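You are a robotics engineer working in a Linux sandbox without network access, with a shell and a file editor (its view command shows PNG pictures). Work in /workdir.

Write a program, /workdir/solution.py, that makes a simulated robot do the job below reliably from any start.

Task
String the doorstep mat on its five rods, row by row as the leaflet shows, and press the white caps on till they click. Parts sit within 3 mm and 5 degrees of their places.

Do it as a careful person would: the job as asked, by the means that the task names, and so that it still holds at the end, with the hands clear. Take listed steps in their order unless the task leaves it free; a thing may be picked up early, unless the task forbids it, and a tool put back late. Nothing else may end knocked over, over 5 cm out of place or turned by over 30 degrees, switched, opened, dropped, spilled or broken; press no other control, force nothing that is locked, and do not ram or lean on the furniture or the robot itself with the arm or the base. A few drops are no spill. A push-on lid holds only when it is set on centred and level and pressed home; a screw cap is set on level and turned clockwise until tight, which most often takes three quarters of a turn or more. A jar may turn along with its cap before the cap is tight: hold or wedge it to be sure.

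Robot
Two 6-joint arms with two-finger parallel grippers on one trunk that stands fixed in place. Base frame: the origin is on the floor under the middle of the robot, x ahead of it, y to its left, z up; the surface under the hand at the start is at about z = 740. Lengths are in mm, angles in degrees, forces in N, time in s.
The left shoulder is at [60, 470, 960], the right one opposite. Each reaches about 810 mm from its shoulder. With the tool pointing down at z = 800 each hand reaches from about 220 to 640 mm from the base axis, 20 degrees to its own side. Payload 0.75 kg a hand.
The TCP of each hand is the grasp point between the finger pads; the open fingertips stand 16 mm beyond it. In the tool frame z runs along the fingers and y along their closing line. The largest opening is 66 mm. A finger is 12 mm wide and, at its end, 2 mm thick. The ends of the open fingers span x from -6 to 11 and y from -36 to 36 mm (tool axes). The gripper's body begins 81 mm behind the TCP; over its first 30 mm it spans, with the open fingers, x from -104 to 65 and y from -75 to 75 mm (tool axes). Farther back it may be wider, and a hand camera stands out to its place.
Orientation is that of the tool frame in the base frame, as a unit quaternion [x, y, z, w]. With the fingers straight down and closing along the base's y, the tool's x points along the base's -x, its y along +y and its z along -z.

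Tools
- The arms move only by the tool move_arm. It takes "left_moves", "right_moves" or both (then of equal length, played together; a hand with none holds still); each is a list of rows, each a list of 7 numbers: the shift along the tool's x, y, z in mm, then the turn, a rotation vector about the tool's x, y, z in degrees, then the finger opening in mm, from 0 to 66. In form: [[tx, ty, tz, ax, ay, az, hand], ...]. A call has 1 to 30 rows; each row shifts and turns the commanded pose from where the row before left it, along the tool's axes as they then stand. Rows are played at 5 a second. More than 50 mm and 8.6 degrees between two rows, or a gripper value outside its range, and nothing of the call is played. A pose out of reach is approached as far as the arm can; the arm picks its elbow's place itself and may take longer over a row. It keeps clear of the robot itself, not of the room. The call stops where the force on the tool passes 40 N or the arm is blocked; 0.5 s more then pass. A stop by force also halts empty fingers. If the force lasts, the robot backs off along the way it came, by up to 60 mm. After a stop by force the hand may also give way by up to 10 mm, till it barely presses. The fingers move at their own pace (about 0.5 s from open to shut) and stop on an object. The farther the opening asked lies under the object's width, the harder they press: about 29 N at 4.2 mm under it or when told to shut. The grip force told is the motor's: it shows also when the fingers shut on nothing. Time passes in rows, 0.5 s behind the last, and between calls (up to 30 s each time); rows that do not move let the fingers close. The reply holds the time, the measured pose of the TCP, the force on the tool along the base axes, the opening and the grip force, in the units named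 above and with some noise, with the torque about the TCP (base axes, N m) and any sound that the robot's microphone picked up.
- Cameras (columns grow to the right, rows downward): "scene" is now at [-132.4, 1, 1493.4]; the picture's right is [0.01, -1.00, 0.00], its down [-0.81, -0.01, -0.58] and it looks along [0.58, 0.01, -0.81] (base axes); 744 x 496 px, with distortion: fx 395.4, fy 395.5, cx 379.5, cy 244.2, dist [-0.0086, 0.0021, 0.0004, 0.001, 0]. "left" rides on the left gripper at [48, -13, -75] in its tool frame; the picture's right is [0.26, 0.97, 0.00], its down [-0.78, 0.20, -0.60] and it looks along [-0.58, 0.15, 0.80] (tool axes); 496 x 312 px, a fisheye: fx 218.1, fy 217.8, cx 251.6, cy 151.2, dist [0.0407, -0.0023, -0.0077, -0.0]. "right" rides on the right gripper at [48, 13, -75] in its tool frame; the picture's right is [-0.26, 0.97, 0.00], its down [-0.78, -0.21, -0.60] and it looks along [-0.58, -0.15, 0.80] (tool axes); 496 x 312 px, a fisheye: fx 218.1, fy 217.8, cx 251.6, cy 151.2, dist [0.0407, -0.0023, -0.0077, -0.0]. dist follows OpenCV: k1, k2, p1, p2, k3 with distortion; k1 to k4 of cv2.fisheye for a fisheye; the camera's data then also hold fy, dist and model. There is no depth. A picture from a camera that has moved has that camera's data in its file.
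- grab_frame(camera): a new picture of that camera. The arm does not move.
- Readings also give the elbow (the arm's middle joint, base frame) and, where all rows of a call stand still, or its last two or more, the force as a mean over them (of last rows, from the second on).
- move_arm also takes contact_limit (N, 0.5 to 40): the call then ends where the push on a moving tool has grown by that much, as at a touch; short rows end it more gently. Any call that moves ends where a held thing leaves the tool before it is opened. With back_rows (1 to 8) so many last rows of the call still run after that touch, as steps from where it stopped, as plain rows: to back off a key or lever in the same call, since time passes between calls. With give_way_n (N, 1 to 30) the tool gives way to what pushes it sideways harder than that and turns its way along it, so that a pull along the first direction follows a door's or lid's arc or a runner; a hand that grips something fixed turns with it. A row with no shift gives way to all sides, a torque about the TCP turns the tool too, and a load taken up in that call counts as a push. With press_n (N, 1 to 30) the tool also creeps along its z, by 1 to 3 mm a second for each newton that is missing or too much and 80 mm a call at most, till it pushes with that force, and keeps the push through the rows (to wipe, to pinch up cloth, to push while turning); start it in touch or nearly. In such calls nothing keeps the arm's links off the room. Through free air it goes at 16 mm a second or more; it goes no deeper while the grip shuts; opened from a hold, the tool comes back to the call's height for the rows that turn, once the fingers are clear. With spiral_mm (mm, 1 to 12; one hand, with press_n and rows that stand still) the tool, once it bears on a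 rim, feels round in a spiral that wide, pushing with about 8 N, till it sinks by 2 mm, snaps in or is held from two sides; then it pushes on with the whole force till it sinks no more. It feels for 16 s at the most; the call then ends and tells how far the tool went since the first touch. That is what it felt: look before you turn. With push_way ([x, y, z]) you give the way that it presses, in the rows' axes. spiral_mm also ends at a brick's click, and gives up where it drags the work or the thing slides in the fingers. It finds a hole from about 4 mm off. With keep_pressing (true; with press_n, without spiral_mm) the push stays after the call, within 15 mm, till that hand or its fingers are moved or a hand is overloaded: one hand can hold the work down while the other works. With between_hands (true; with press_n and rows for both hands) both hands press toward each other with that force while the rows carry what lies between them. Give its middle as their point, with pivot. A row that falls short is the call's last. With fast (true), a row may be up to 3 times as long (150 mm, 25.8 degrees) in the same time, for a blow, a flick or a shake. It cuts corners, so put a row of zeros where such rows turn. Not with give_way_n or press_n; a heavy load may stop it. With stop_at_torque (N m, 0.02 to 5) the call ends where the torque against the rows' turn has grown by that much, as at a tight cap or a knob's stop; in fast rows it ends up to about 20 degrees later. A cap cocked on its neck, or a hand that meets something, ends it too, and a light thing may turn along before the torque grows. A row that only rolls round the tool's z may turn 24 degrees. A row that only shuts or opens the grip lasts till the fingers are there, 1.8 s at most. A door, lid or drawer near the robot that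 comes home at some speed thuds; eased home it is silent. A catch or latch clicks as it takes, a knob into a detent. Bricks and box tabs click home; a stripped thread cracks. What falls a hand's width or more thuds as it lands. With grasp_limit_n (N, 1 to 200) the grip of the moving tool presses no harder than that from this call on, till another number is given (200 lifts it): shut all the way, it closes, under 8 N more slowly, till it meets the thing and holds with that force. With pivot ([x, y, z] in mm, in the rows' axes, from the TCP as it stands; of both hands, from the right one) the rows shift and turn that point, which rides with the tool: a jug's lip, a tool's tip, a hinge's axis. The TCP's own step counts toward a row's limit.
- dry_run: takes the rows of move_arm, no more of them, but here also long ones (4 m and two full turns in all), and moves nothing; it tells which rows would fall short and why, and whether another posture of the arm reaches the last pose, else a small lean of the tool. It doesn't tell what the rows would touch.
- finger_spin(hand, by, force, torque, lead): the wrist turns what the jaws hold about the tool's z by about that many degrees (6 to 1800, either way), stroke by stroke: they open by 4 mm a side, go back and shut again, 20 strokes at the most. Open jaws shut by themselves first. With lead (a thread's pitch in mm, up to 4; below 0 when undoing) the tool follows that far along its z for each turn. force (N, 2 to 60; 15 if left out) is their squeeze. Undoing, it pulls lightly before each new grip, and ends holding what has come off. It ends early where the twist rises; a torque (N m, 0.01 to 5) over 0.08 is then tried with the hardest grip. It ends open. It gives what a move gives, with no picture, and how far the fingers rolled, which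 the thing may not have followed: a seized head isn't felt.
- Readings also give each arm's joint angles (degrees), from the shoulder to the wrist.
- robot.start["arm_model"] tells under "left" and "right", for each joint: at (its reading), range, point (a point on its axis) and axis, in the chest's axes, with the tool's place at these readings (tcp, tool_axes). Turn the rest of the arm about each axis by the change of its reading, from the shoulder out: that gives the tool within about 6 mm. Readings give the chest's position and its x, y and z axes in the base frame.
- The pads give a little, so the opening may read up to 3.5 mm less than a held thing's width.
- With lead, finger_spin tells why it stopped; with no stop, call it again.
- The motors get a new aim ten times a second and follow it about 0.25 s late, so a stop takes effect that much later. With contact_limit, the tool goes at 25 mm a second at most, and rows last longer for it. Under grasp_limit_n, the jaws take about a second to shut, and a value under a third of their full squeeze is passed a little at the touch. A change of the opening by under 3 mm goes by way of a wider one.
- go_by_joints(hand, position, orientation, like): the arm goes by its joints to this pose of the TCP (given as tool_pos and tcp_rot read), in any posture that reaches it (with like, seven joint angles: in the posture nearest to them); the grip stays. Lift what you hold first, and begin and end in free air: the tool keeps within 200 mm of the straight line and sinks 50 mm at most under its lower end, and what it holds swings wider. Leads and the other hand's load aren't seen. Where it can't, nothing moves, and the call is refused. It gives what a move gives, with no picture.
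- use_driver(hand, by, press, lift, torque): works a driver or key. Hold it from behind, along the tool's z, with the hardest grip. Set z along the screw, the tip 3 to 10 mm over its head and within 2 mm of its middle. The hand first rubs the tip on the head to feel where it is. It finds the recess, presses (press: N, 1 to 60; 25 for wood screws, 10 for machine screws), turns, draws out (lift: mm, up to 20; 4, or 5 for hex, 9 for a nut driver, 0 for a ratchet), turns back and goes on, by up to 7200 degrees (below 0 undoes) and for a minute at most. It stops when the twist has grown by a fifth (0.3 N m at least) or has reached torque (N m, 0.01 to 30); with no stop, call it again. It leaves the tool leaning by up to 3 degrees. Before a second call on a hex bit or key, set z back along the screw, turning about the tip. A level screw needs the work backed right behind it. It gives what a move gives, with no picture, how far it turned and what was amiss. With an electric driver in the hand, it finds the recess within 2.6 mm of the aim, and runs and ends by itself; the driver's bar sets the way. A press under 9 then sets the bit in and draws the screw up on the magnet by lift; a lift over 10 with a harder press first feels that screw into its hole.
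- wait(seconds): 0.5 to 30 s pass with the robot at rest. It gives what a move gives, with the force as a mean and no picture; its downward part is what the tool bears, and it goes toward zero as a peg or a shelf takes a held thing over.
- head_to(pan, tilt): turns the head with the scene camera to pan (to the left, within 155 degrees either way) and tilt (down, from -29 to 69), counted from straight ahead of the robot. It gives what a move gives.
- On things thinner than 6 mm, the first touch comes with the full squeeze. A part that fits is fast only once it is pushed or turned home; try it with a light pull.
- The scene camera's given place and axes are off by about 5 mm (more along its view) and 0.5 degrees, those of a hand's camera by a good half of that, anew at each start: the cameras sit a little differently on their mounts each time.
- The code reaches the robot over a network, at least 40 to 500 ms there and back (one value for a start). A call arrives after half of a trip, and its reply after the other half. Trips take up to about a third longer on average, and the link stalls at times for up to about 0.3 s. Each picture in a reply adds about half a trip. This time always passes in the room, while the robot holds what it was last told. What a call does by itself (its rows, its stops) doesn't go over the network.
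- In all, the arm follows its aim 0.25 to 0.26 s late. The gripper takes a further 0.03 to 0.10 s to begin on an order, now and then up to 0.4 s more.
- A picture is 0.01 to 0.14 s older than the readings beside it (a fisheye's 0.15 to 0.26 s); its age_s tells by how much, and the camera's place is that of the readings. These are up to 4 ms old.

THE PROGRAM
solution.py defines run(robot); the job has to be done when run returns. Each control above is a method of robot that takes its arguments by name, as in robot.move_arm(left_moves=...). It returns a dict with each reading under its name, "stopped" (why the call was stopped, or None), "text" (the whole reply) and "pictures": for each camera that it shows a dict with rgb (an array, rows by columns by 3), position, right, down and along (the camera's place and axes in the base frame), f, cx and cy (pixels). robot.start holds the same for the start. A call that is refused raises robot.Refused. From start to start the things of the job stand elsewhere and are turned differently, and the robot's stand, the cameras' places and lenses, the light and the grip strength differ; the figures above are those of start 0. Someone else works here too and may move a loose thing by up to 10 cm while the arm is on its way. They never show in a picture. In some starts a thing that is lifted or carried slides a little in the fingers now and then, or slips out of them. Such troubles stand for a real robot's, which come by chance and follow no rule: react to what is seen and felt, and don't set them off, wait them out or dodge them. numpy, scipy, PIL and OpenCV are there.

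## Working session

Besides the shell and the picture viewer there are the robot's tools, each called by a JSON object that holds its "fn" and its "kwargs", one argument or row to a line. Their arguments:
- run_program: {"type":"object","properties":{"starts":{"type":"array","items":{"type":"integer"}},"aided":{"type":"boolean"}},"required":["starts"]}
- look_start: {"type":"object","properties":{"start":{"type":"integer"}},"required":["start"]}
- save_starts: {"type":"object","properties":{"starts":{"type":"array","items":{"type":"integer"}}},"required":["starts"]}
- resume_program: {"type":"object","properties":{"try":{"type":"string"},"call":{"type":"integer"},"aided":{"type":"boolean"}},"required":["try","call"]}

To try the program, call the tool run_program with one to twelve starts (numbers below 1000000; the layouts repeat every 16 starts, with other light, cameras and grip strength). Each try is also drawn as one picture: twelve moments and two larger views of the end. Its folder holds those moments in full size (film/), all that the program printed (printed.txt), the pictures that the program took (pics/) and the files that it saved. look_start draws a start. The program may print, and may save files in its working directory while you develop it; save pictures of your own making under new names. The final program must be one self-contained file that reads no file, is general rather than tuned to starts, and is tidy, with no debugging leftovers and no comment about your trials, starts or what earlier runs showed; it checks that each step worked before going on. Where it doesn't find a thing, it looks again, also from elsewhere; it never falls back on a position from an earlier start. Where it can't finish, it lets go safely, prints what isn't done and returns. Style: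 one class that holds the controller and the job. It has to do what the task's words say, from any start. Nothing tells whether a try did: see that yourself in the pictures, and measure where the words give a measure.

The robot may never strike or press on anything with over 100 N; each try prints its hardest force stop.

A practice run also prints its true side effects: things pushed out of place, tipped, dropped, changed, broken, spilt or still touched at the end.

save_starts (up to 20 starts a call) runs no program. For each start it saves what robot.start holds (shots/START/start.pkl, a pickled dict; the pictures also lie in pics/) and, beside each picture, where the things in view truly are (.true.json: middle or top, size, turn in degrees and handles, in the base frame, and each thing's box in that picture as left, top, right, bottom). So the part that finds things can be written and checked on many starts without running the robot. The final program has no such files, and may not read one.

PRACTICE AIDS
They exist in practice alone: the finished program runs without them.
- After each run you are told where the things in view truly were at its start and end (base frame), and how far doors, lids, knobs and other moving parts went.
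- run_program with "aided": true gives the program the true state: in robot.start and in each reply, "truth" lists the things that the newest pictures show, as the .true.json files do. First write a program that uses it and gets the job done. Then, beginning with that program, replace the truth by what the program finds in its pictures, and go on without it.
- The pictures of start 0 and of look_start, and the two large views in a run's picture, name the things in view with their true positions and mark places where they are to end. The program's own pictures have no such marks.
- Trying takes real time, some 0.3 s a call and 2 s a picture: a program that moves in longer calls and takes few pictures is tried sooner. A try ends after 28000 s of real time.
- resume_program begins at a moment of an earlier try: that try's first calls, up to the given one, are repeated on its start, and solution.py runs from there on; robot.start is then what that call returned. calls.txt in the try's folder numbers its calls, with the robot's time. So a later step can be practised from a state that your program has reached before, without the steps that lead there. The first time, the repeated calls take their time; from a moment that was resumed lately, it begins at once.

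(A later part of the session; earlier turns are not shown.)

```bash
cd /workdir/dev; cat src/6_plan.py; cat ed.py; cat build.py
```

```text
# ---------------------------------------------------------------- choosing grasps

ROOM_COST = np.array([np.inf, 18, 9, 3.5, 1, 0, 0])
REGRASP_COST = 4
HOVER = 26
RELEASE = 12


def twins(shape):
    """The turns that leave a part as it was."""
    flips = [0] if shape.colour == 'white' else [0, 180]
    return [turn('x', flip) @ turn('z', spin) for flip in flips for spin in range(0, 360, 15 if shape.round else 180)]


@lru_cache(maxsize=None)
def grasps(kind):
    """The ways to hold a part: the tool's pose in its frame, the width gripped and the risk."""
    shape, ways = SHAPES[kind], []
    if shape.round:
        leans = range(-180, 180, 10) if shape.colour == 'white' else range(-90, 90, 10)
        for lean, across, (depth, risk) in product(leans, (-3, 0, 3), [(5, 0), (9, 0.3), (12, 0.8), (15, 2)]):
            ways.append(Record(tool=pointing(0, lean) @ shift(-2.5 - across, 0, -depth), width=shape.width,
                               cost=risk + abs(across) / 8))
    else:
        for (roll, width, height), lean, offset, (depth, risk) in product(
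                [(0, shape.width, shape.height), (90, shape.height, shape.width)],
                (-20, 0, 15, 25, 35, 43, 50), (-20, 0, 10, 20, 40), [(23, 0), (17, 0.5), (12, 2.5), (8, 6)]):
            tip = carry(pointing(0, lean), FINGER)[:, 2].min()
            ways.append(Record(tool=turn('x', roll) @ shift(-offset, 0, height / 2 - depth - tip) @ pointing(0, lean),
                               width=width, cost=risk + offset ** 2 * shape.length / 65000))
    return ways


def site(purpose, shape, ground, options):
    """Where a hand meets a part. Each option is the part's pose, a turn of the tool on the spot and a risk."""
    poses, spins, costs = (np.array(column) for column in zip(*options))
    alike = np.array(twins(shape))
    return Record(purpose=purpose, poses=(poses[:, None] @ alike).reshape(-1, 4, 4), costs=costs.repeat(len(alike)),
                  spins=Rotation.from_rotvec(spins, degrees=True).as_matrix().repeat(len(alike), axis=0),
                  ground=ground, swings=())


def pick_site(part):
    """A bar may also be taken aslant or askew, for the closing fingers turn it their way."""
    pose = part.pose @ turn('z', heading(part.pose[2, :2]) if part.shape.round else 0)
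    options = [(pose, np.zeros(3), 0)]
    if not part.shape.round:
        options += [(pose, axis * angle, risk * abs(angle)) for angle in (-24, -17, -12, -5, 5, 12, 17, 24)
                    for axis, risk in ((pose[:3, 0], 0.2), (Z, part.shape.length / 500))]
    return site('pick', part.shape, carry(pose, part.shape.corners)[:, 2].min(), options)


def rest_site(shape, pose, jig):
    """A bar may also be let go tilted, to fall on its side."""
    tilts = [0, -37, 37] if not shape.round and abs(pose[2, 2]) < 0.5 else [0]
    options = [(shift(z=3) @ rested(shape, pose @ turn('x', tilt), jig), np.zeros(3), abs(tilt) / 5) for tilt in tilts]
    return site('rest', shape, BOARD_TOP, options)


def rod_site(slot, grade=SNUG):
    """The part with its underside at the tips of its rods, to go down them with this grade of room."""
    place = site('rods', slot.shape, JIG_TOP, [(shift(z=slot.depth) @ slot.pose, np.zeros(3), 0)])
    place.depth, place.grade, place.swings = slot.depth, grade, (-8, 8) if slot.shape.round else ()
    return place


def appraise(arm, ways, place):
    """For all grasps and options: the tool's pose, the cost to the arm, and a lower bound of the whole cost."""
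    held = np.array([way.tool for way in ways])
    lean = np.degrees(np.arccos(np.clip(-held[:, :3, 2] @ (place.spins @ place.poses[:, :3, :3])[:, 2].T, -1, 1)))
    way, option = fit = np.nonzero(lean < (95 if place.purpose == 'rods' else 58))
    tools, costs = np.zeros((*lean.shape, 4, 4)), np.full((2, *lean.shape), np.inf)
    poses = place.poses[option] @ held[way]
    poses[:, :3, :3] = place.spins[option] @ poses[:, :3, :3]
    lowest = (poses[:, 2, :3] @ hand_corners(arm.side).T).min(1) + poses[:, 2, 3] - place.ground
    tools[fit] = poses
    strains = [strain(arm, poses), strain(arm, shift(z=HOVER) @ poses)]
    strains += [np.minimum(strain(arm, shift(z=HOVER) @ poses @ turn('y', swing)), 10) for swing in place.swings]
    costs[0][fit] = place.costs[option] + (lean[fit] / 45) ** 2 + sum(strains) / 2
    costs[1][fit] = costs[0][fit] + ROOM_COST[np.searchsorted(MARGINS[:, 1], lowest)]
    return tools, *costs


def best_stance(maps, arm, way, place, tools, costs, bounds):
    """The best of a site's options for one grasp, now also judged by the room it leaves."""
    best = Record(cost=np.inf)
    for option in np.argsort(bounds)[:8]:
        for spare in (24, 12, 36, 8) if place.purpose == 'pick' else (RELEASE,):
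            if bounds[option] + 0.3 >= best.cost:
                return best
            sink = headroom(maps, arm, solve_joints(arm, tools[option]), way.width + spare)
            cost, depth = costs[option] + ROOM_COST[(sink > 0).sum()], 0
            if place.purpose == 'rods':
                depths = np.linspace(0, min(sink[place.grade], place.depth), 9)
                within = np.isfinite(strain(arm, np.array([shift(z=-down) @ tools[option] for down in depths])))
                depth = depths[within.cumprod().sum() - 1]
                short = max(0, 1 - depth / min(28, place.depth - 1))
                fall = place.depth - depth
                cost += (fall / 28) ** 2 + 16 * ramp(fall, 82, 98) + (60 * short if short < 0.56 else np.inf)
            if cost < best.cost:
                best = Record(cost=cost, tool=tools[option], pose=place.poses[option], opening=way.width + spare, depth=depth)
    return best


def best_move(arms, ways, source, target, maps_before, maps_after, effort):
    """The best arm and grasp for taking a part from one site to another; its cost is infinite if there is none."""
    choices, best = [], Record(cost=np.inf)
    for arm in arms:
        for way, *ends in zip(ways, *appraise(arm, ways, source), *appraise(arm, ways, target)):
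            choices.append((way.cost + ends[2].min() + ends[5].min(), arm, way, ends))
    for rank, (bound, arm, way, ends) in enumerate(sorted(choices, key=lambda choice: choice[0])):
        if bound + 0.5 >= best.cost or rank > (effort if best.cost < 20 else 4 * effort):
            break
        give = best_stance(maps_after, arm, way, target, *ends[3:])
        if way.cost + ends[2].min() + give.cost < best.cost:
            take = best_stance(maps_before, arm, way, source, *ends[:3])
            if way.cost + take.cost + give.cost < best.cost:
                best = Record(cost=way.cost + take.cost + give.cost, arm=arm, way=way, take=take, give=give, target=target)
    return best


def free_spots(shape, jig, others, roll):
    """The best poses on the board before the jig for laying a part down, each with its risk."""
    taken, spots = np.vstack([spine(other) for other in others] + [jig[:3, 3]]), []
    yaws = range(0, 180, 30) if not shape.round else range(0, 360, 45) if roll else [0]
    for x, y, yaw in product(range(-360, 361, 40), range(110, 231, 40), yaws):
        pose = jig @ shift(x, y) @ turn('z', yaw) @ turn('x', roll)
        line = spine(Record(shape=shape, pose=pose))
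        room = min(norm(line[:, None, :2] - taken[:, :2], axis=-1).min() - 24, inset(BOARD, jig, line).min(),
                   carry(inv(jig), line)[:, 1].min() - 60)
        if room > 18:
            spots.append(Record(pose=rested(shape, pose, jig), risk=40 / room, aside=abs(x) / 100))
    return sorted(spots, key=lambda spot: spot.risk + spot.aside)[:12 + 8 * len(yaws)]


def plan_move(arms, jig, part, slot, others):
    """The next move of a part toward its slot: straight there, or to a spot where it can be gripped anew."""
    before, after = height_maps(jig, others + [part]), height_maps(jig, others)
    source, goal, ways = pick_site(part), rod_site(slot), grasps(part.kind)
    best = best_move(arms, ways, source, goal, before, after, 80)
    if best.cost < 16:
        return best

    def bounds(place):
        return np.array([appraise(arm, ways, place)[2] for arm in arms]) + [[way.cost / 2] for way in ways]

    first, last = bounds(source).min(2), bounds(goal).min(2)
    rolls = [0] if part.shape.round and part.pose[2, 2] > 0.5 else [0, 90]
    spots = [spot for roll in rolls for spot in free_spots(part.shape, jig, others, roll)]
    for spot in spots:
        spot.shape, spot.site = part.shape, rest_site(part.shape, spot.pose, jig)
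        here = bounds(spot.site)
        spot.bound = spot.risk + (first + here.min(2)).min() + (here[..., spot.site.costs == 0].min(2) + last).min()
    for rank, spot in enumerate(sorted(spots, key=lambda spot: spot.bound)):
        if spot.bound + REGRASP_COST >= best.cost or rank > (3 if best.cost < 30 else 25):
            break
        there = best_move(arms, ways, source, spot.site, before, after, 25)
        if there.cost < best.cost:
            onward = best_move(arms, ways, pick_site(spot), goal, height_maps(jig, others + [spot]), after, 25)
            there.cost += REGRASP_COST + spot.risk + onward.cost
            best = min(best, there, key=lambda move: move.cost)
    return best


def plan_removal(arms, jig, part, others):
    """A move that takes a part out of the way, to a free spot."""
    before, after = height_maps(jig, others + [part]), height_maps(jig, others)
    spots = free_spots(part.shape, jig, others + [part], 90 * (abs(part.pose[2, 2]) < 0.5))
    moves = [best_move(arms, grasps(part.kind), pick_site(part), rest_site(part.shape, spot.pose, jig), before, after, 10)
             for spot in spots[::3]]
    return min(moves, key=lambda move: move.cost, default=Record(cost=np.inf))


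def mat_slots(jig):
    """Where the parts belong, in the leaflet's order; depth is how far down the rods each one goes."""
    odd = [('black link', 120), ('black link', -40), ('spacer', -160)]
    even = [('spacer', 160), ('red link', 40), ('red link', -120)]
    rows = [odd, even, odd, even, [('edge strip', 0)], [('cap', place) for place in ROD_PLACES]]
    slots = []
    for number, (row, bottom) in enumerate(zip(rows, (0, 30, 60, 90, 120, 143)), 1):
        for kind, place in row:
            slots.append(Record(kind=kind, shape=SHAPES[kind], row=number, depth=ROD_LENGTH - bottom,
                                pose=jig @ shift(place, 0, bottom + SHAPES[kind].height / 2),
                                steps=0, served=False, clicked=False))
    return slots


def edit(f,*pairs):
    p='/workdir/dev/src/'+f; s=open(p).read()
    for a,b in zip(pairs[::2],pairs[1::2]):
        if isinstance(a,tuple):
            i=s.index(a[0]); j=s.index(a[1],i+1) if a[1] else len(s); s=s[:i]+b+s[j:]
        else:
            assert s.count(a)==1,(s.count(a),a); s=s.replace(a,b)
    open(p,'w').write(s)
import glob,sys,re
src=''.join(open(f).read() for f in sorted(glob.glob('/workdir/dev/src/*.py')))
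if sys.argv[1:]==['final']: src=''.join(l for l in src.splitlines(True) if not l.rstrip().endswith('#D'))
else: src+=open('/workdir/dev/rec.py').read()+''.join(open('/workdir/dev/'+f).read() for f in sys.argv[1:])
compile(src,'s','exec'); open('/workdir/solution.py','w').write(src); print(len(src.splitlines()),'lines')
```

```bash
cd /workdir/dev; cat src/1_head.py src/2_shapes.py src/3_vision.py
```

```text
"""Strings the doorstep mat on its five rods and presses the caps on.

Lengths are in mm, angles in degrees, poses are 4 x 4 matrices in the base frame.
"""
from contextlib import suppress
from functools import lru_cache
from itertools import product
from types import SimpleNamespace as Record

import cv2
import numpy as np
from numpy.linalg import inv, norm
from scipy import ndimage
from scipy.linalg import block_diag
from scipy.spatial import ConvexHull
from scipy.spatial.distance import cdist
from scipy.spatial.transform import Rotation

X, Y, Z = np.eye(3)


# ---------------------------------------------------------------- poses

def shift(x=0.0, y=0.0, z=0.0):
    pose = np.eye(4)
    pose[:3, 3] = x, y, z
    return pose


def turn(axis, angle):
    """A turn about the axis 'x', 'y' or 'z'."""
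    i, j = {'x': (1, 2), 'y': (2, 0), 'z': (0, 1)}[axis]
    cos, sin = np.cos(np.radians(angle)), np.sin(np.radians(angle))
    pose = np.eye(4)
    pose[i, i], pose[i, j], pose[j, i], pose[j, j] = cos, -sin, sin, cos
    return pose


def nudge(pose, step):
    """The pose shifted by step[:3] and turned on the spot by the rotation vector step[3:]."""
    moved = shift(*(pose[:3, 3] + step[:3]))
    moved[:3, :3] = cv2.Rodrigues(np.radians(step[3:]))[0] @ pose[:3, :3]
    return moved


def step_between(start, end):
    """The step for which nudge(start, step) is end."""
    spin = Rotation.from_matrix(end[:3, :3] @ start[:3, :3].T).as_rotvec(degrees=True)
    return np.r_[end[:3, 3] - start[:3, 3], spin]


def unlike(poses, other):
    """How differently each of the poses is turned than the other, from 0 to 2.8."""
    return norm(poses[:, :3, :3] - other[:3, :3], axis=(1, 2))


def carry(pose, points):
    return points @ pose[:3, :3].T + pose[:3, 3]


def unit(vectors):
    return vectors / (norm(vectors, axis=-1, keepdims=True) + 1e-12)


def pointing(yaw, lean):
    """The tool pointing down, its tip swung by lean toward the heading yaw, its camera beneath."""
    return turn('z', yaw) @ turn('y', 180 - lean)


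# ---------------------------------------------------------------- arms

JOINT_AXES = 'zyyzyz'
JOINT_PLACES = [shift(), shift(), shift(59.55, 0, 300), shift(z=300), shift(), shift(z=199.8)]
JOINT_RANGE = np.array([[-120, -85, 20, -165, 16, -168], [120, 66, 165, 165, 112, 168]])

# What sets an arm's true pose apart from its readings, and how large that usually is: the
# joints' zeros, their sag, the stand of the shoulder and the seat of the hand's camera.
ZERO, SAG, STAND, SEAT = (slice(i, i + 6) for i in (0, 6, 12, 18))
ARM_SPREAD = np.array([2, 1, 1, 4, 4, 4] + [0.01, 0.5, 0.5, 1, 1, 0.01]
                      + [8, 8, 6, 0.8, 0.8, 0.01] + [3, 3, 4, 0.4, 0.4, 0.4])
HEAD_SPREAD = np.array([8, 8, 8, 0.7, 0.7, 0.7])
NO_ERROR = np.zeros(len(ARM_SPREAD))


def chain(base, joints):
    """The frames behind the six joints; the last is the tool's."""
    frames = []
    for place, axis, angle in zip(JOINT_PLACES, JOINT_AXES, joints):
        base = base @ place @ turn(axis, angle)
        frames.append(base)
    return np.array(frames)


def jacobian(frames, point):
    """The step of a point on the hand for one degree of each joint."""
    axes = frames[range(6), :3, ['xyz'.index(axis) for axis in JOINT_AXES]]
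    return np.vstack([np.radians(np.cross(axes, point - frames[:, :3, 3])).T, axes.T])


def joint_errors(joints, error):
    frames = chain(np.eye(4), joints)
    levers = -np.degrees(jacobian(frames, carry(frames[-1], -110 * Z))[2]) / 1000
    return error[ZERO] + error[SAG] * levers


def arm_frames(arm, joints, error):
    return chain(nudge(arm.shoulder, error[STAND]), joints + joint_errors(joints, error))


def true_joints(arm, tools):
    """The true joint angles for one or many tool poses, or as near them as the arm is long."""
    tools = inv(nudge(arm.shoulder, arm.error[STAND])) @ tools
    x, y, z = np.moveaxis(tools[..., :3, 3] - JOINT_PLACES[5][2, 3] * tools[..., :3, 2], -1, 0)
    upper, fore = norm(JOINT_PLACES[2][:3, 3]), JOINT_PLACES[3][2, 3]
    crook = np.arctan2(JOINT_PLACES[2][0, 3], JOINT_PLACES[2][2, 3])
    bend = np.arccos(np.clip((x * x + y * y + z * z - upper ** 2 - fore ** 2) / (2 * upper * fore), -1, 1))
    waist = np.arctan2(y, x)
    dip = np.arctan2(np.hypot(x, y), z) - np.arctan2(fore * np.sin(bend), upper + fore * np.cos(bend)) + bend
    side = np.stack([-np.sin(waist), np.cos(waist), 0 * waist], -1)
    along = np.stack([np.cos(waist) * np.sin(dip), np.sin(waist) * np.sin(dip), np.cos(dip)], -1)
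    wrist = np.stack([np.cross(side, along), side, along], -2) @ tools[..., :3, :3]
    return np.degrees(np.stack([waist, dip - bend - crook, bend + crook,
                                np.arctan2(wrist[..., 1, 2], wrist[..., 0, 2]),
                                np.arccos(np.clip(wrist[..., 2, 2], -1, 1)),
                                np.arctan2(wrist[..., 2, 1], -wrist[..., 2, 0])], -1))


def solve_joints(arm, tool):
    """The joint readings at which the tool truly is at this pose."""
    joints = true_joints(arm, tool)
    return joints - joint_errors(joints - arm.error[ZERO], arm.error)


def strain(arm, tools):
    """How near to its limits the arm comes at one or many tool poses; infinite beyond them."""
    joints = true_joints(arm, tools) - arm.error[ZERO]
    spare = np.minimum(joints - JOINT_RANGE[0], JOINT_RANGE[1] - joints)
    squeeze = np.maximum(1 - spare / [10, 10, 25, 10, 12, 10], 0)
    return np.where(spare.min(-1) > 0, (6 * squeeze ** 2 + 24 * squeeze ** 8).sum(-1), np.inf)


def tool_steps(arm, aims):
    """The tool's steps, each along its own axes, from each of these joint angles to the next."""
    tools = [chain(arm.shoulder, joints)[-1] for joints in aims]
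    return np.array([step_between(np.eye(4), inv(start) @ end) for start, end in zip(tools, tools[1:])])


def sharpen(arm, joints, tool):
    """Joint readings refined by the tool pose that was read with them."""
    frames = chain(arm.shoulder, joints)
    weight = 1 / np.array([0.1, 0.1, 0.1, 0.06, 0.06, 0.06])
    slope = jacobian(frames, tool[:3, 3]) * weight[:, None]
    miss = step_between(frames[-1], tool) * weight
    return joints + np.linalg.solve(slope.T @ slope + np.eye(6) / 0.06 ** 2, slope.T @ miss)


# ---------------------------------------------------------------- shapes

def solid(corners):
    """A convex body: its corners and its bounding planes."""
    corners = np.array(corners, float)
    hull = ConvexHull(corners)
    return Record(corners=corners[hull.vertices], planes=np.unique(hull.equations.round(5), axis=0))


def skin(corners, spacing=7):
    """Points all over the surface of a convex body."""
    corners = np.array(corners, float)
    blends = np.array([(a, b, 60 - a - b) for a in range(61) for b in range(61 - a)]) / 60
    blends = blends[np.argsort(blends.min(1), kind='stable')]
    points = np.vstack([corners, *np.tensordot(blends, corners[ConvexHull(corners).simplices.T], 1)])
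    return points[np.unique(np.rint(points / spacing), axis=0, return_index=True)[1]]


def box(xs, ys, zs):
    return list(product(xs, ys, zs))


def ring(length, width, radius, z):
    """A level rectangle with round corners, or a circle."""
    quarters = []
    for quarter, (x, y) in enumerate([(1, 1), (-1, 1), (-1, -1), (1, -1)]):
        angles = np.radians(90 * quarter + np.linspace(0, 90, 7))
        quarters.append(np.c_[x * (length / 2 - radius) + radius * np.cos(angles),
                              y * (width / 2 - radius) + radius * np.sin(angles), np.full(7, z)])
    return np.vstack(quarters)


def part_shape(colour, rings, holes):
    """A part given by its rings from top to bottom, with holes along its x axis."""
    shape = solid(np.vstack(rings))
    shape.colour, shape.holes, shape.ends = colour, holes, (rings[0], rings[-1])
    shape.length, shape.width, shape.height = np.ptp(shape.corners, axis=0)
    shape.round, shape.skin = shape.length < 30, skin(shape.corners)
    return shape


def bar_shape(colour, length, height, holes):
    levels = [(height / 2, 22), (height / 2 - 2, 23.2), (2 - height / 2, 23.2), (-height / 2, 22)]
    return part_shape(colour, [ring(length, width, 6, z) for z, width in levels], holes)


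ROD_PLACES = [160, 80, 0, -80, -160]
HOLE = 7.3
SHAPES = {
    'black link': bar_shape('black', 106, 30, [-40, 40]),
    'red link': bar_shape('red', 106, 30, [-40, 40]),
    'edge strip': bar_shape('green', 346, 22, ROD_PLACES),
    'spacer': part_shape('yellow', [ring(24, 24, 12, z) for z in (15, -15)], [0]),
    'cap': part_shape('white', [ring(2 * r, 2 * r, r, z) for z, r in [(9, 8.6), (4.5, 10), (-7.5, 10), (-9, 9.3)]], [0]),
}

# The jig's frame lies in the middle of the top of the mat edge that carries the rods, x along them.
BOARD_TOP, TABLE_TOP, JIG_TOP = 749.0, 740.0, 779.0
ROD_LENGTH, ROD_RADIUS = 155.0, 3.0
JIG = Record(rim=ring(346, 22, 6, 0))
BOARD = np.array([[-463, -298], [463, 260]])
TABLE = np.array([[-600, -330], [600, 282]])
RAILS = solid(box((-189, 189), (-38, 38), (-30, -11)))
LEAFLET = solid(box((-212, 212), (-101, -367), [-30]) + box((-212, 212), [-234], [241]))


def inset(area, jig, points):
    """How far the points lie inside an area of the jig's frame."""
    local = carry(inv(jig), points)[..., :2]
    return np.minimum(local - area[0], area[1] - local).min(-1)


def hover(shape, pose, jig, border=0):
    """How high a part floats over the table or the board, of which a border is left out."""
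    points = carry(pose, shape.skin)
    return (points[:, 2] - np.where(inset(BOARD, jig, points) > border, BOARD_TOP, TABLE_TOP)).min()


def rested(shape, pose, jig, border=0):
    return shift(z=-hover(shape, pose, jig, border)) @ pose


def fingers(opening):
    """The two fingers in the tool frame."""
    sections = [(16.5, (-5, 9), 3), (-36, (-26, 25), 24), (-50, (-28, 28), 28), (-74, (-20, 20), 28)]
    return [solid([corner for z, xs, thick in sections
                   for corner in box(xs, (side * opening / 2, side * (opening / 2 + thick)), [z])])
            for side in (1, -1)]


def screened(body, eye, points, margin):
    """Which points the body, grown by the margin, hides from the eye."""
    outside = body.planes[:, :3] @ eye + body.planes[:, 3] - margin
    rate = (points - eye) @ body.planes[:, :3].T + 1e-9
    crossing = -outside / rate
    enters = np.where(rate < 0, crossing, 0).max(-1, initial=0)
    leaves = np.where(rate > 0, crossing, 1).min(-1, initial=1)
    return enters < leaves


# ---------------------------------------------------------------- cameras

def camera_pose(picture):
    pose = shift(*picture['position'])
    axes = np.transpose([picture['right'], picture['down'], picture['along']])
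    pose[:3, :3] = Rotation.from_matrix(axes).as_matrix()
    return pose


def make_view(picture, owner):
    """A picture with what is needed to measure in it; its owner is an arm or the head."""
    view = Record(owner=owner, told=camera_pose(picture), rgb=np.asarray(picture['rgb']),
                  focal=np.array([picture['f'], picture.get('fy', picture['f'])]),
                  centre=np.array([picture['cx'], picture['cy']]),
                  lens=picture.get('dist', np.zeros(5)), fisheye=picture.get('model') == 'fisheye', colours=None)
    view.smooth = cv2.GaussianBlur(view.rgb.astype(np.float32), (0, 0), 0.7)
    view.linear = cv2.GaussianBlur((view.rgb.astype(np.float32) / 255) ** 2.2, (0, 0), 0.7)
    view.on_hand = owner.name != 'scene'
    if view.on_hand:
        view.joints = sharpen(owner, owner.joints, view.told @ inv(owner.mount))
        view.fingers = fingers(owner.width)
    place_view(view)
    return view


def true_camera(view, error):
    if not view.on_hand:
        return nudge(view.told, error)
    return arm_frames(view.owner, view.joints, error)[-1] @ nudge(view.owner.mount, error[SEAT])


def place_view(view):
    """Brings the view's pose up to date with what is known of its owner's errors."""
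    view.pose = true_camera(view, view.owner.error)
    view.eye = view.pose[:3, 3]
    if view.on_hand:
        view.tool = arm_frames(view.owner, view.joints, view.owner.error)[-1]


def project(view, points):
    local = (points - view.eye) @ view.pose[:3, :3]
    k = view.lens
    if view.fisheye:
        angle = np.arctan2(norm(local[..., :2], axis=-1, keepdims=True), local[..., 2:])
        flat = unit(local[..., :2]) * angle * np.polyval([*k[3::-1], 1], np.minimum(angle ** 2, 2))
    else:
        flat = np.clip(local[..., :2] / np.maximum(local[..., 2:], 1), -2, 2)
        square = (flat ** 2).sum(-1, keepdims=True)
        skew = np.array([k[3], k[2]])
        flat = flat * (np.polyval([k[4], k[1], k[0], 1], square) + 2 * (flat @ skew)[..., None]) + square * skew
    return flat * view.focal + view.centre


def visible(view, points, margin=1.0):
    """Which points lie in the picture and not behind the camera's own fingers."""
    pixels = project(view, points)
    size = np.array(view.rgb.shape[1::-1])
    seen = np.all((pixels > 3) & (pixels < size - 4), axis=-1)
    if view.on_hand:
        seen &= (norm(pixels - view.centre, axis=-1) < 0.47 * size[0]) & (norm(points - view.eye, axis=-1) > 18)
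        to_tool = inv(view.tool)
        for finger in view.fingers:
            seen[seen] = ~screened(finger, carry(to_tool, view.eye), carry(to_tool, points[seen]), margin)
    return seen


def sample(image, pixels):
    """The image's values at a two-dimensional array of pixels."""
    return cv2.remap(image, pixels.astype(np.float32), None, cv2.INTER_LINEAR, borderMode=cv2.BORDER_REPLICATE)


# ---------------------------------------------------------------- measuring poses by their edges

def loop_samples(loop, eye, count):
    """Points on a closed line, evenly spread as seen from the eye, and the line's directions there."""
    legs = np.roll(loop, -1, axis=0) - loop
    sights = unit(loop - eye)
    run = np.r_[0, np.cumsum(norm(np.roll(sights, -1, axis=0) - sights, axis=1))]
    at = np.interp((np.arange(count) + 0.5) * run[-1] / count, run, np.arange(len(run)))
    leg = at.astype(int)
    return loop[leg] + legs[leg] * (at - leg)[:, None], unit(legs[leg])


def model_edges(shape, eye):
    """Points and directions of the edges that a part or the jig shows to the eye, in its own frame."""
    if shape is JIG:
        edges = [loop_samples(JIG.rim, eye, 100)]
        for place, side in product(ROD_PLACES, (-1, 1)):
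            if norm(eye - [place, 0, ROD_LENGTH]) < 250:
                flank = place * X + side * ROD_RADIUS * unit(np.cross(Z, eye - place * X))
                heights = np.arange(10, ROD_LENGTH - 14, 6)
                edges.append((flank + np.outer(heights, Z), np.tile(Z, (len(heights), 1))))
    else:
        ahead = unit(-eye)
        across = unit(np.cross(ahead, [0.3, 0.5, 0.8]))
        rays = (shape.corners - eye) @ np.transpose([across, np.cross(ahead, across), ahead])
        flat = 1000 * rays[:, :2] / np.maximum(rays[:, 2:], 1)
        outline = shape.corners[cv2.convexHull(flat.astype(np.float32), returnPoints=False)[:, 0]]
        count = 24 + int(shape.length / 4)
        edges = [loop_samples(outline, eye, count)]
        for rim in shape.ends:
            level = rim[0, 2]
            if eye[2] / level > 1:
                edges.append(loop_samples(rim, eye, count))
                if shape.colour != 'white' or level < 0:
                    edges += [loop_samples(ring(HOLE, HOLE, HOLE / 2, level) + place * X, eye, 16)
                              for place in shape.holes]
    return (np.vstack(column) for column in zip(*edges))


def common_offsets(clearness, offsets, slope, radius):
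    """Where each edge lies at the one shift of the whole model that brings the most of them onto edges."""
    ways = slope @ np.linalg.eigh(slope.T @ slope)[1][:, 1:] / np.median(norm(slope, axis=1))
    shifts = np.array(list(product(np.arange(-radius, radius + 1), repeat=2)))
    tried = shifts @ ways.T
    columns = np.clip(np.rint((tried - offsets[0]) * 2).astype(int), 0, len(offsets) - 1)
    scores = clearness[np.arange(len(slope)), columns].sum(1)
    return tried[np.argmax(scores * (1 - 0.1 * (norm(shifts, axis=1) / radius) ** 2))]


def match_edges(view, shape, pose, radius):
    """Seeks each of the model's edges within so many pixels.

    Gives the normal equations for the step that brings the pose onto the edges found, a score
    from 0 to 1 for how well the pose fits as it is, and the evidence: how much it explains.
    """
    points, directions = model_edges(shape, carry(inv(pose), view.eye))
    points, directions = carry(pose, points), directions @ pose[:3, :3].T
    seen = visible(view, points)
    if seen.sum() < 16:
        return Record(matrix=np.zeros((6, 6)), vector=np.zeros(6), score=0.0, evidence=0.0)
    points, directions = points[seen], directions[seen]
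    pixels = project(view, points)
    motion = (project(view, points[:, None] + 0.1 * np.eye(3)) - pixels[:, None]) / 0.1
    along = unit(np.einsum('ni,nij->nj', directions, motion))
    normal = along @ [[0, 1], [-1, 0]]
    slope = np.einsum('nij,nj->ni', motion, normal)

    radius = radius if view.on_hand else min(radius, 4)
    offsets = np.arange(-radius - 2, radius + 2.1, 0.5)
    grid = pixels[:, None] + offsets[:, None] * normal[:, None]
    profile = sum(sample(view.linear, grid + side * along[:, None]) for side in (-1, 0, 1)) / 3
    level = (profile[:, 2:] + profile[:, :-2]).mean(2) / 4 + profile.mean((1, 2))[:, None] / 2
    contrast = norm(profile[:, 2:] - profile[:, :-2], axis=2) / (level + 0.01)
    before, middle, after, offsets = contrast[:, :-2], contrast[:, 1:-1], contrast[:, 2:], offsets[2:-2]
    agreed = np.zeros(len(points))
    if radius > 3:
        agreed = common_offsets(middle / (middle + 0.5), offsets, slope, radius)
    window = 1.5 + radius / 4
    peaks = middle * ((middle >= before) & (middle > after))
    choice = np.argmax(np.sqrt(peaks) * np.exp(-((offsets - agreed[:, None]) / window) ** 2), axis=1)
    best = np.arange(len(points)), choice
    vertex = (after - before)[best] / np.maximum((2 * middle - before - after)[best], 1e-6)
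    miss = offsets[choice] + 0.25 * np.clip(vertex, -1, 1)
    clear = peaks[best] ** 2 / (peaks[best] ** 2 + 0.15 ** 2)

    scatter = 0.4 ** 2 + (0.25 * norm(slope, axis=1)) ** 2
    trust = clear / (1 + (miss - agreed) ** 2 / (scatter + (window / 2.5) ** 2)) ** 2
    crowding = np.exp(-cdist(pixels, pixels, 'sqeuclidean') / 25).sum(1)
    weight = trust * min(1, 2 * trust.mean()) ** 2 / (2 * scatter * np.maximum(crowding, 2))
    rows = np.c_[slope, np.radians(np.cross(points - pose[:3, 3], slope))]
    hits = clear * np.exp(-miss ** 2 / (4 * scatter))
    return Record(matrix=rows.T @ (rows * weight[:, None]), vector=rows.T @ (weight * miss),
                  score=hits.sum() / (len(hits) + 4), evidence=((hits - 0.3) / crowding).sum())


def firmness(spread, frame=np.eye(4)):
    """How firmly a pose is known (its inverse covariance), from its spread along a frame's axes."""
    axes = np.kron(np.eye(2), frame[:3, :3])
    return axes @ np.diag(1 / np.square(spread)) @ axes.T


def fit_pose(views, shape, expected, firm, start=None, radii=(12, 8, 5, 4, 3, 2, 2, 2)):
    """Lets a pose settle on the edges in the views, held to the expected one as firmly as given.

    Views from different places may disagree by up to a millimetre, so each has a slip of its own.
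    """
    pose, slips = expected if start is None else start, np.zeros((len(views), 3))
    slip_firm = np.clip(norm(views[0].eye - views[-1].eye) / 100, 0.01, 0.8) ** -2
    links = [np.c_[np.eye(6), np.kron(own, np.eye(6, 3))] for own in np.eye(len(views))]
    for radius in radii:
        matches = [match_edges(view, shape, shift(*slip) @ pose, radius) for view, slip in zip(views, slips)]
        matrix = block_diag(firm, slip_firm * np.eye(slips.size))
        vector = np.r_[firm @ step_between(pose, expected), -slip_firm * slips.ravel()]
        for link, match in zip(links, matches):
            matrix, vector = matrix + link.T @ match.matrix @ link, vector + link.T @ match.vector
        step = np.linalg.solve(matrix, vector)
        pose, slips = nudge(pose, step[:6]), slips + step[6:].reshape(-1, 3)
    return Record(pose=pose, seen=[shift(*slip) @ pose for slip in slips], scores=[match.score for match in matches],
                  evidence=sum(match.evidence for match in matches))


def adjust(views, things, radii):
    """Fits the errors of arms and head and the poses of the things to all views at once."""
    owners = list({view.owner.name: view.owner for view in views}.values())
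    ends = np.cumsum([len(owner.error) for owner in owners] + [6] * len(things))
    spans = np.split(np.arange(ends[-1]), ends[:-1])
    for view in views:
        place_view(view)
    for radius in radii:
        matrix, vector = np.zeros((ends[-1], ends[-1])), np.zeros(ends[-1])
        for owner, span in zip(owners, spans):
            matrix[span, span], vector[span] = 1 / owner.spread ** 2, -owner.error / owner.spread ** 2
            for view in [view for view in views if view.owner is owner]:
                effect = np.transpose([step_between(view.pose, true_camera(view, owner.error + 0.01 * change)) / 0.01
                                       for change in np.eye(len(span))])
                for thing, own in zip(things, spans[len(owners):]):
                    lever = thing.pose[:3, 3] - view.eye
                    if view.on_hand and norm(lever) > 420:
                        continue
                    match = match_edges(view, thing.shape, thing.pose, radius)
                    swing = np.radians(np.cross(effect[3:].T, lever)).T
                    link = np.c_[-np.vstack([effect[:3] + swing, effect[3:]]), np.eye(6)]
                    both = np.r_[span, own]
                    matrix[np.ix_(both, both)] += link.T @ match.matrix @ link
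                    vector[both] += link.T @ match.vector
        for thing, own in zip(things, spans[len(owners):]):
            matrix[np.ix_(own, own)] += thing.firm
            vector[own] += thing.firm @ step_between(thing.pose, thing.expected)
        step = np.linalg.solve(matrix, vector)
        for owner, span in zip(owners, spans):
            owner.error = owner.error + step[span]
        for thing, own in zip(things, spans[len(owners):]):
            thing.pose = nudge(thing.pose, step[own])
        for view in views:
            place_view(view)
```

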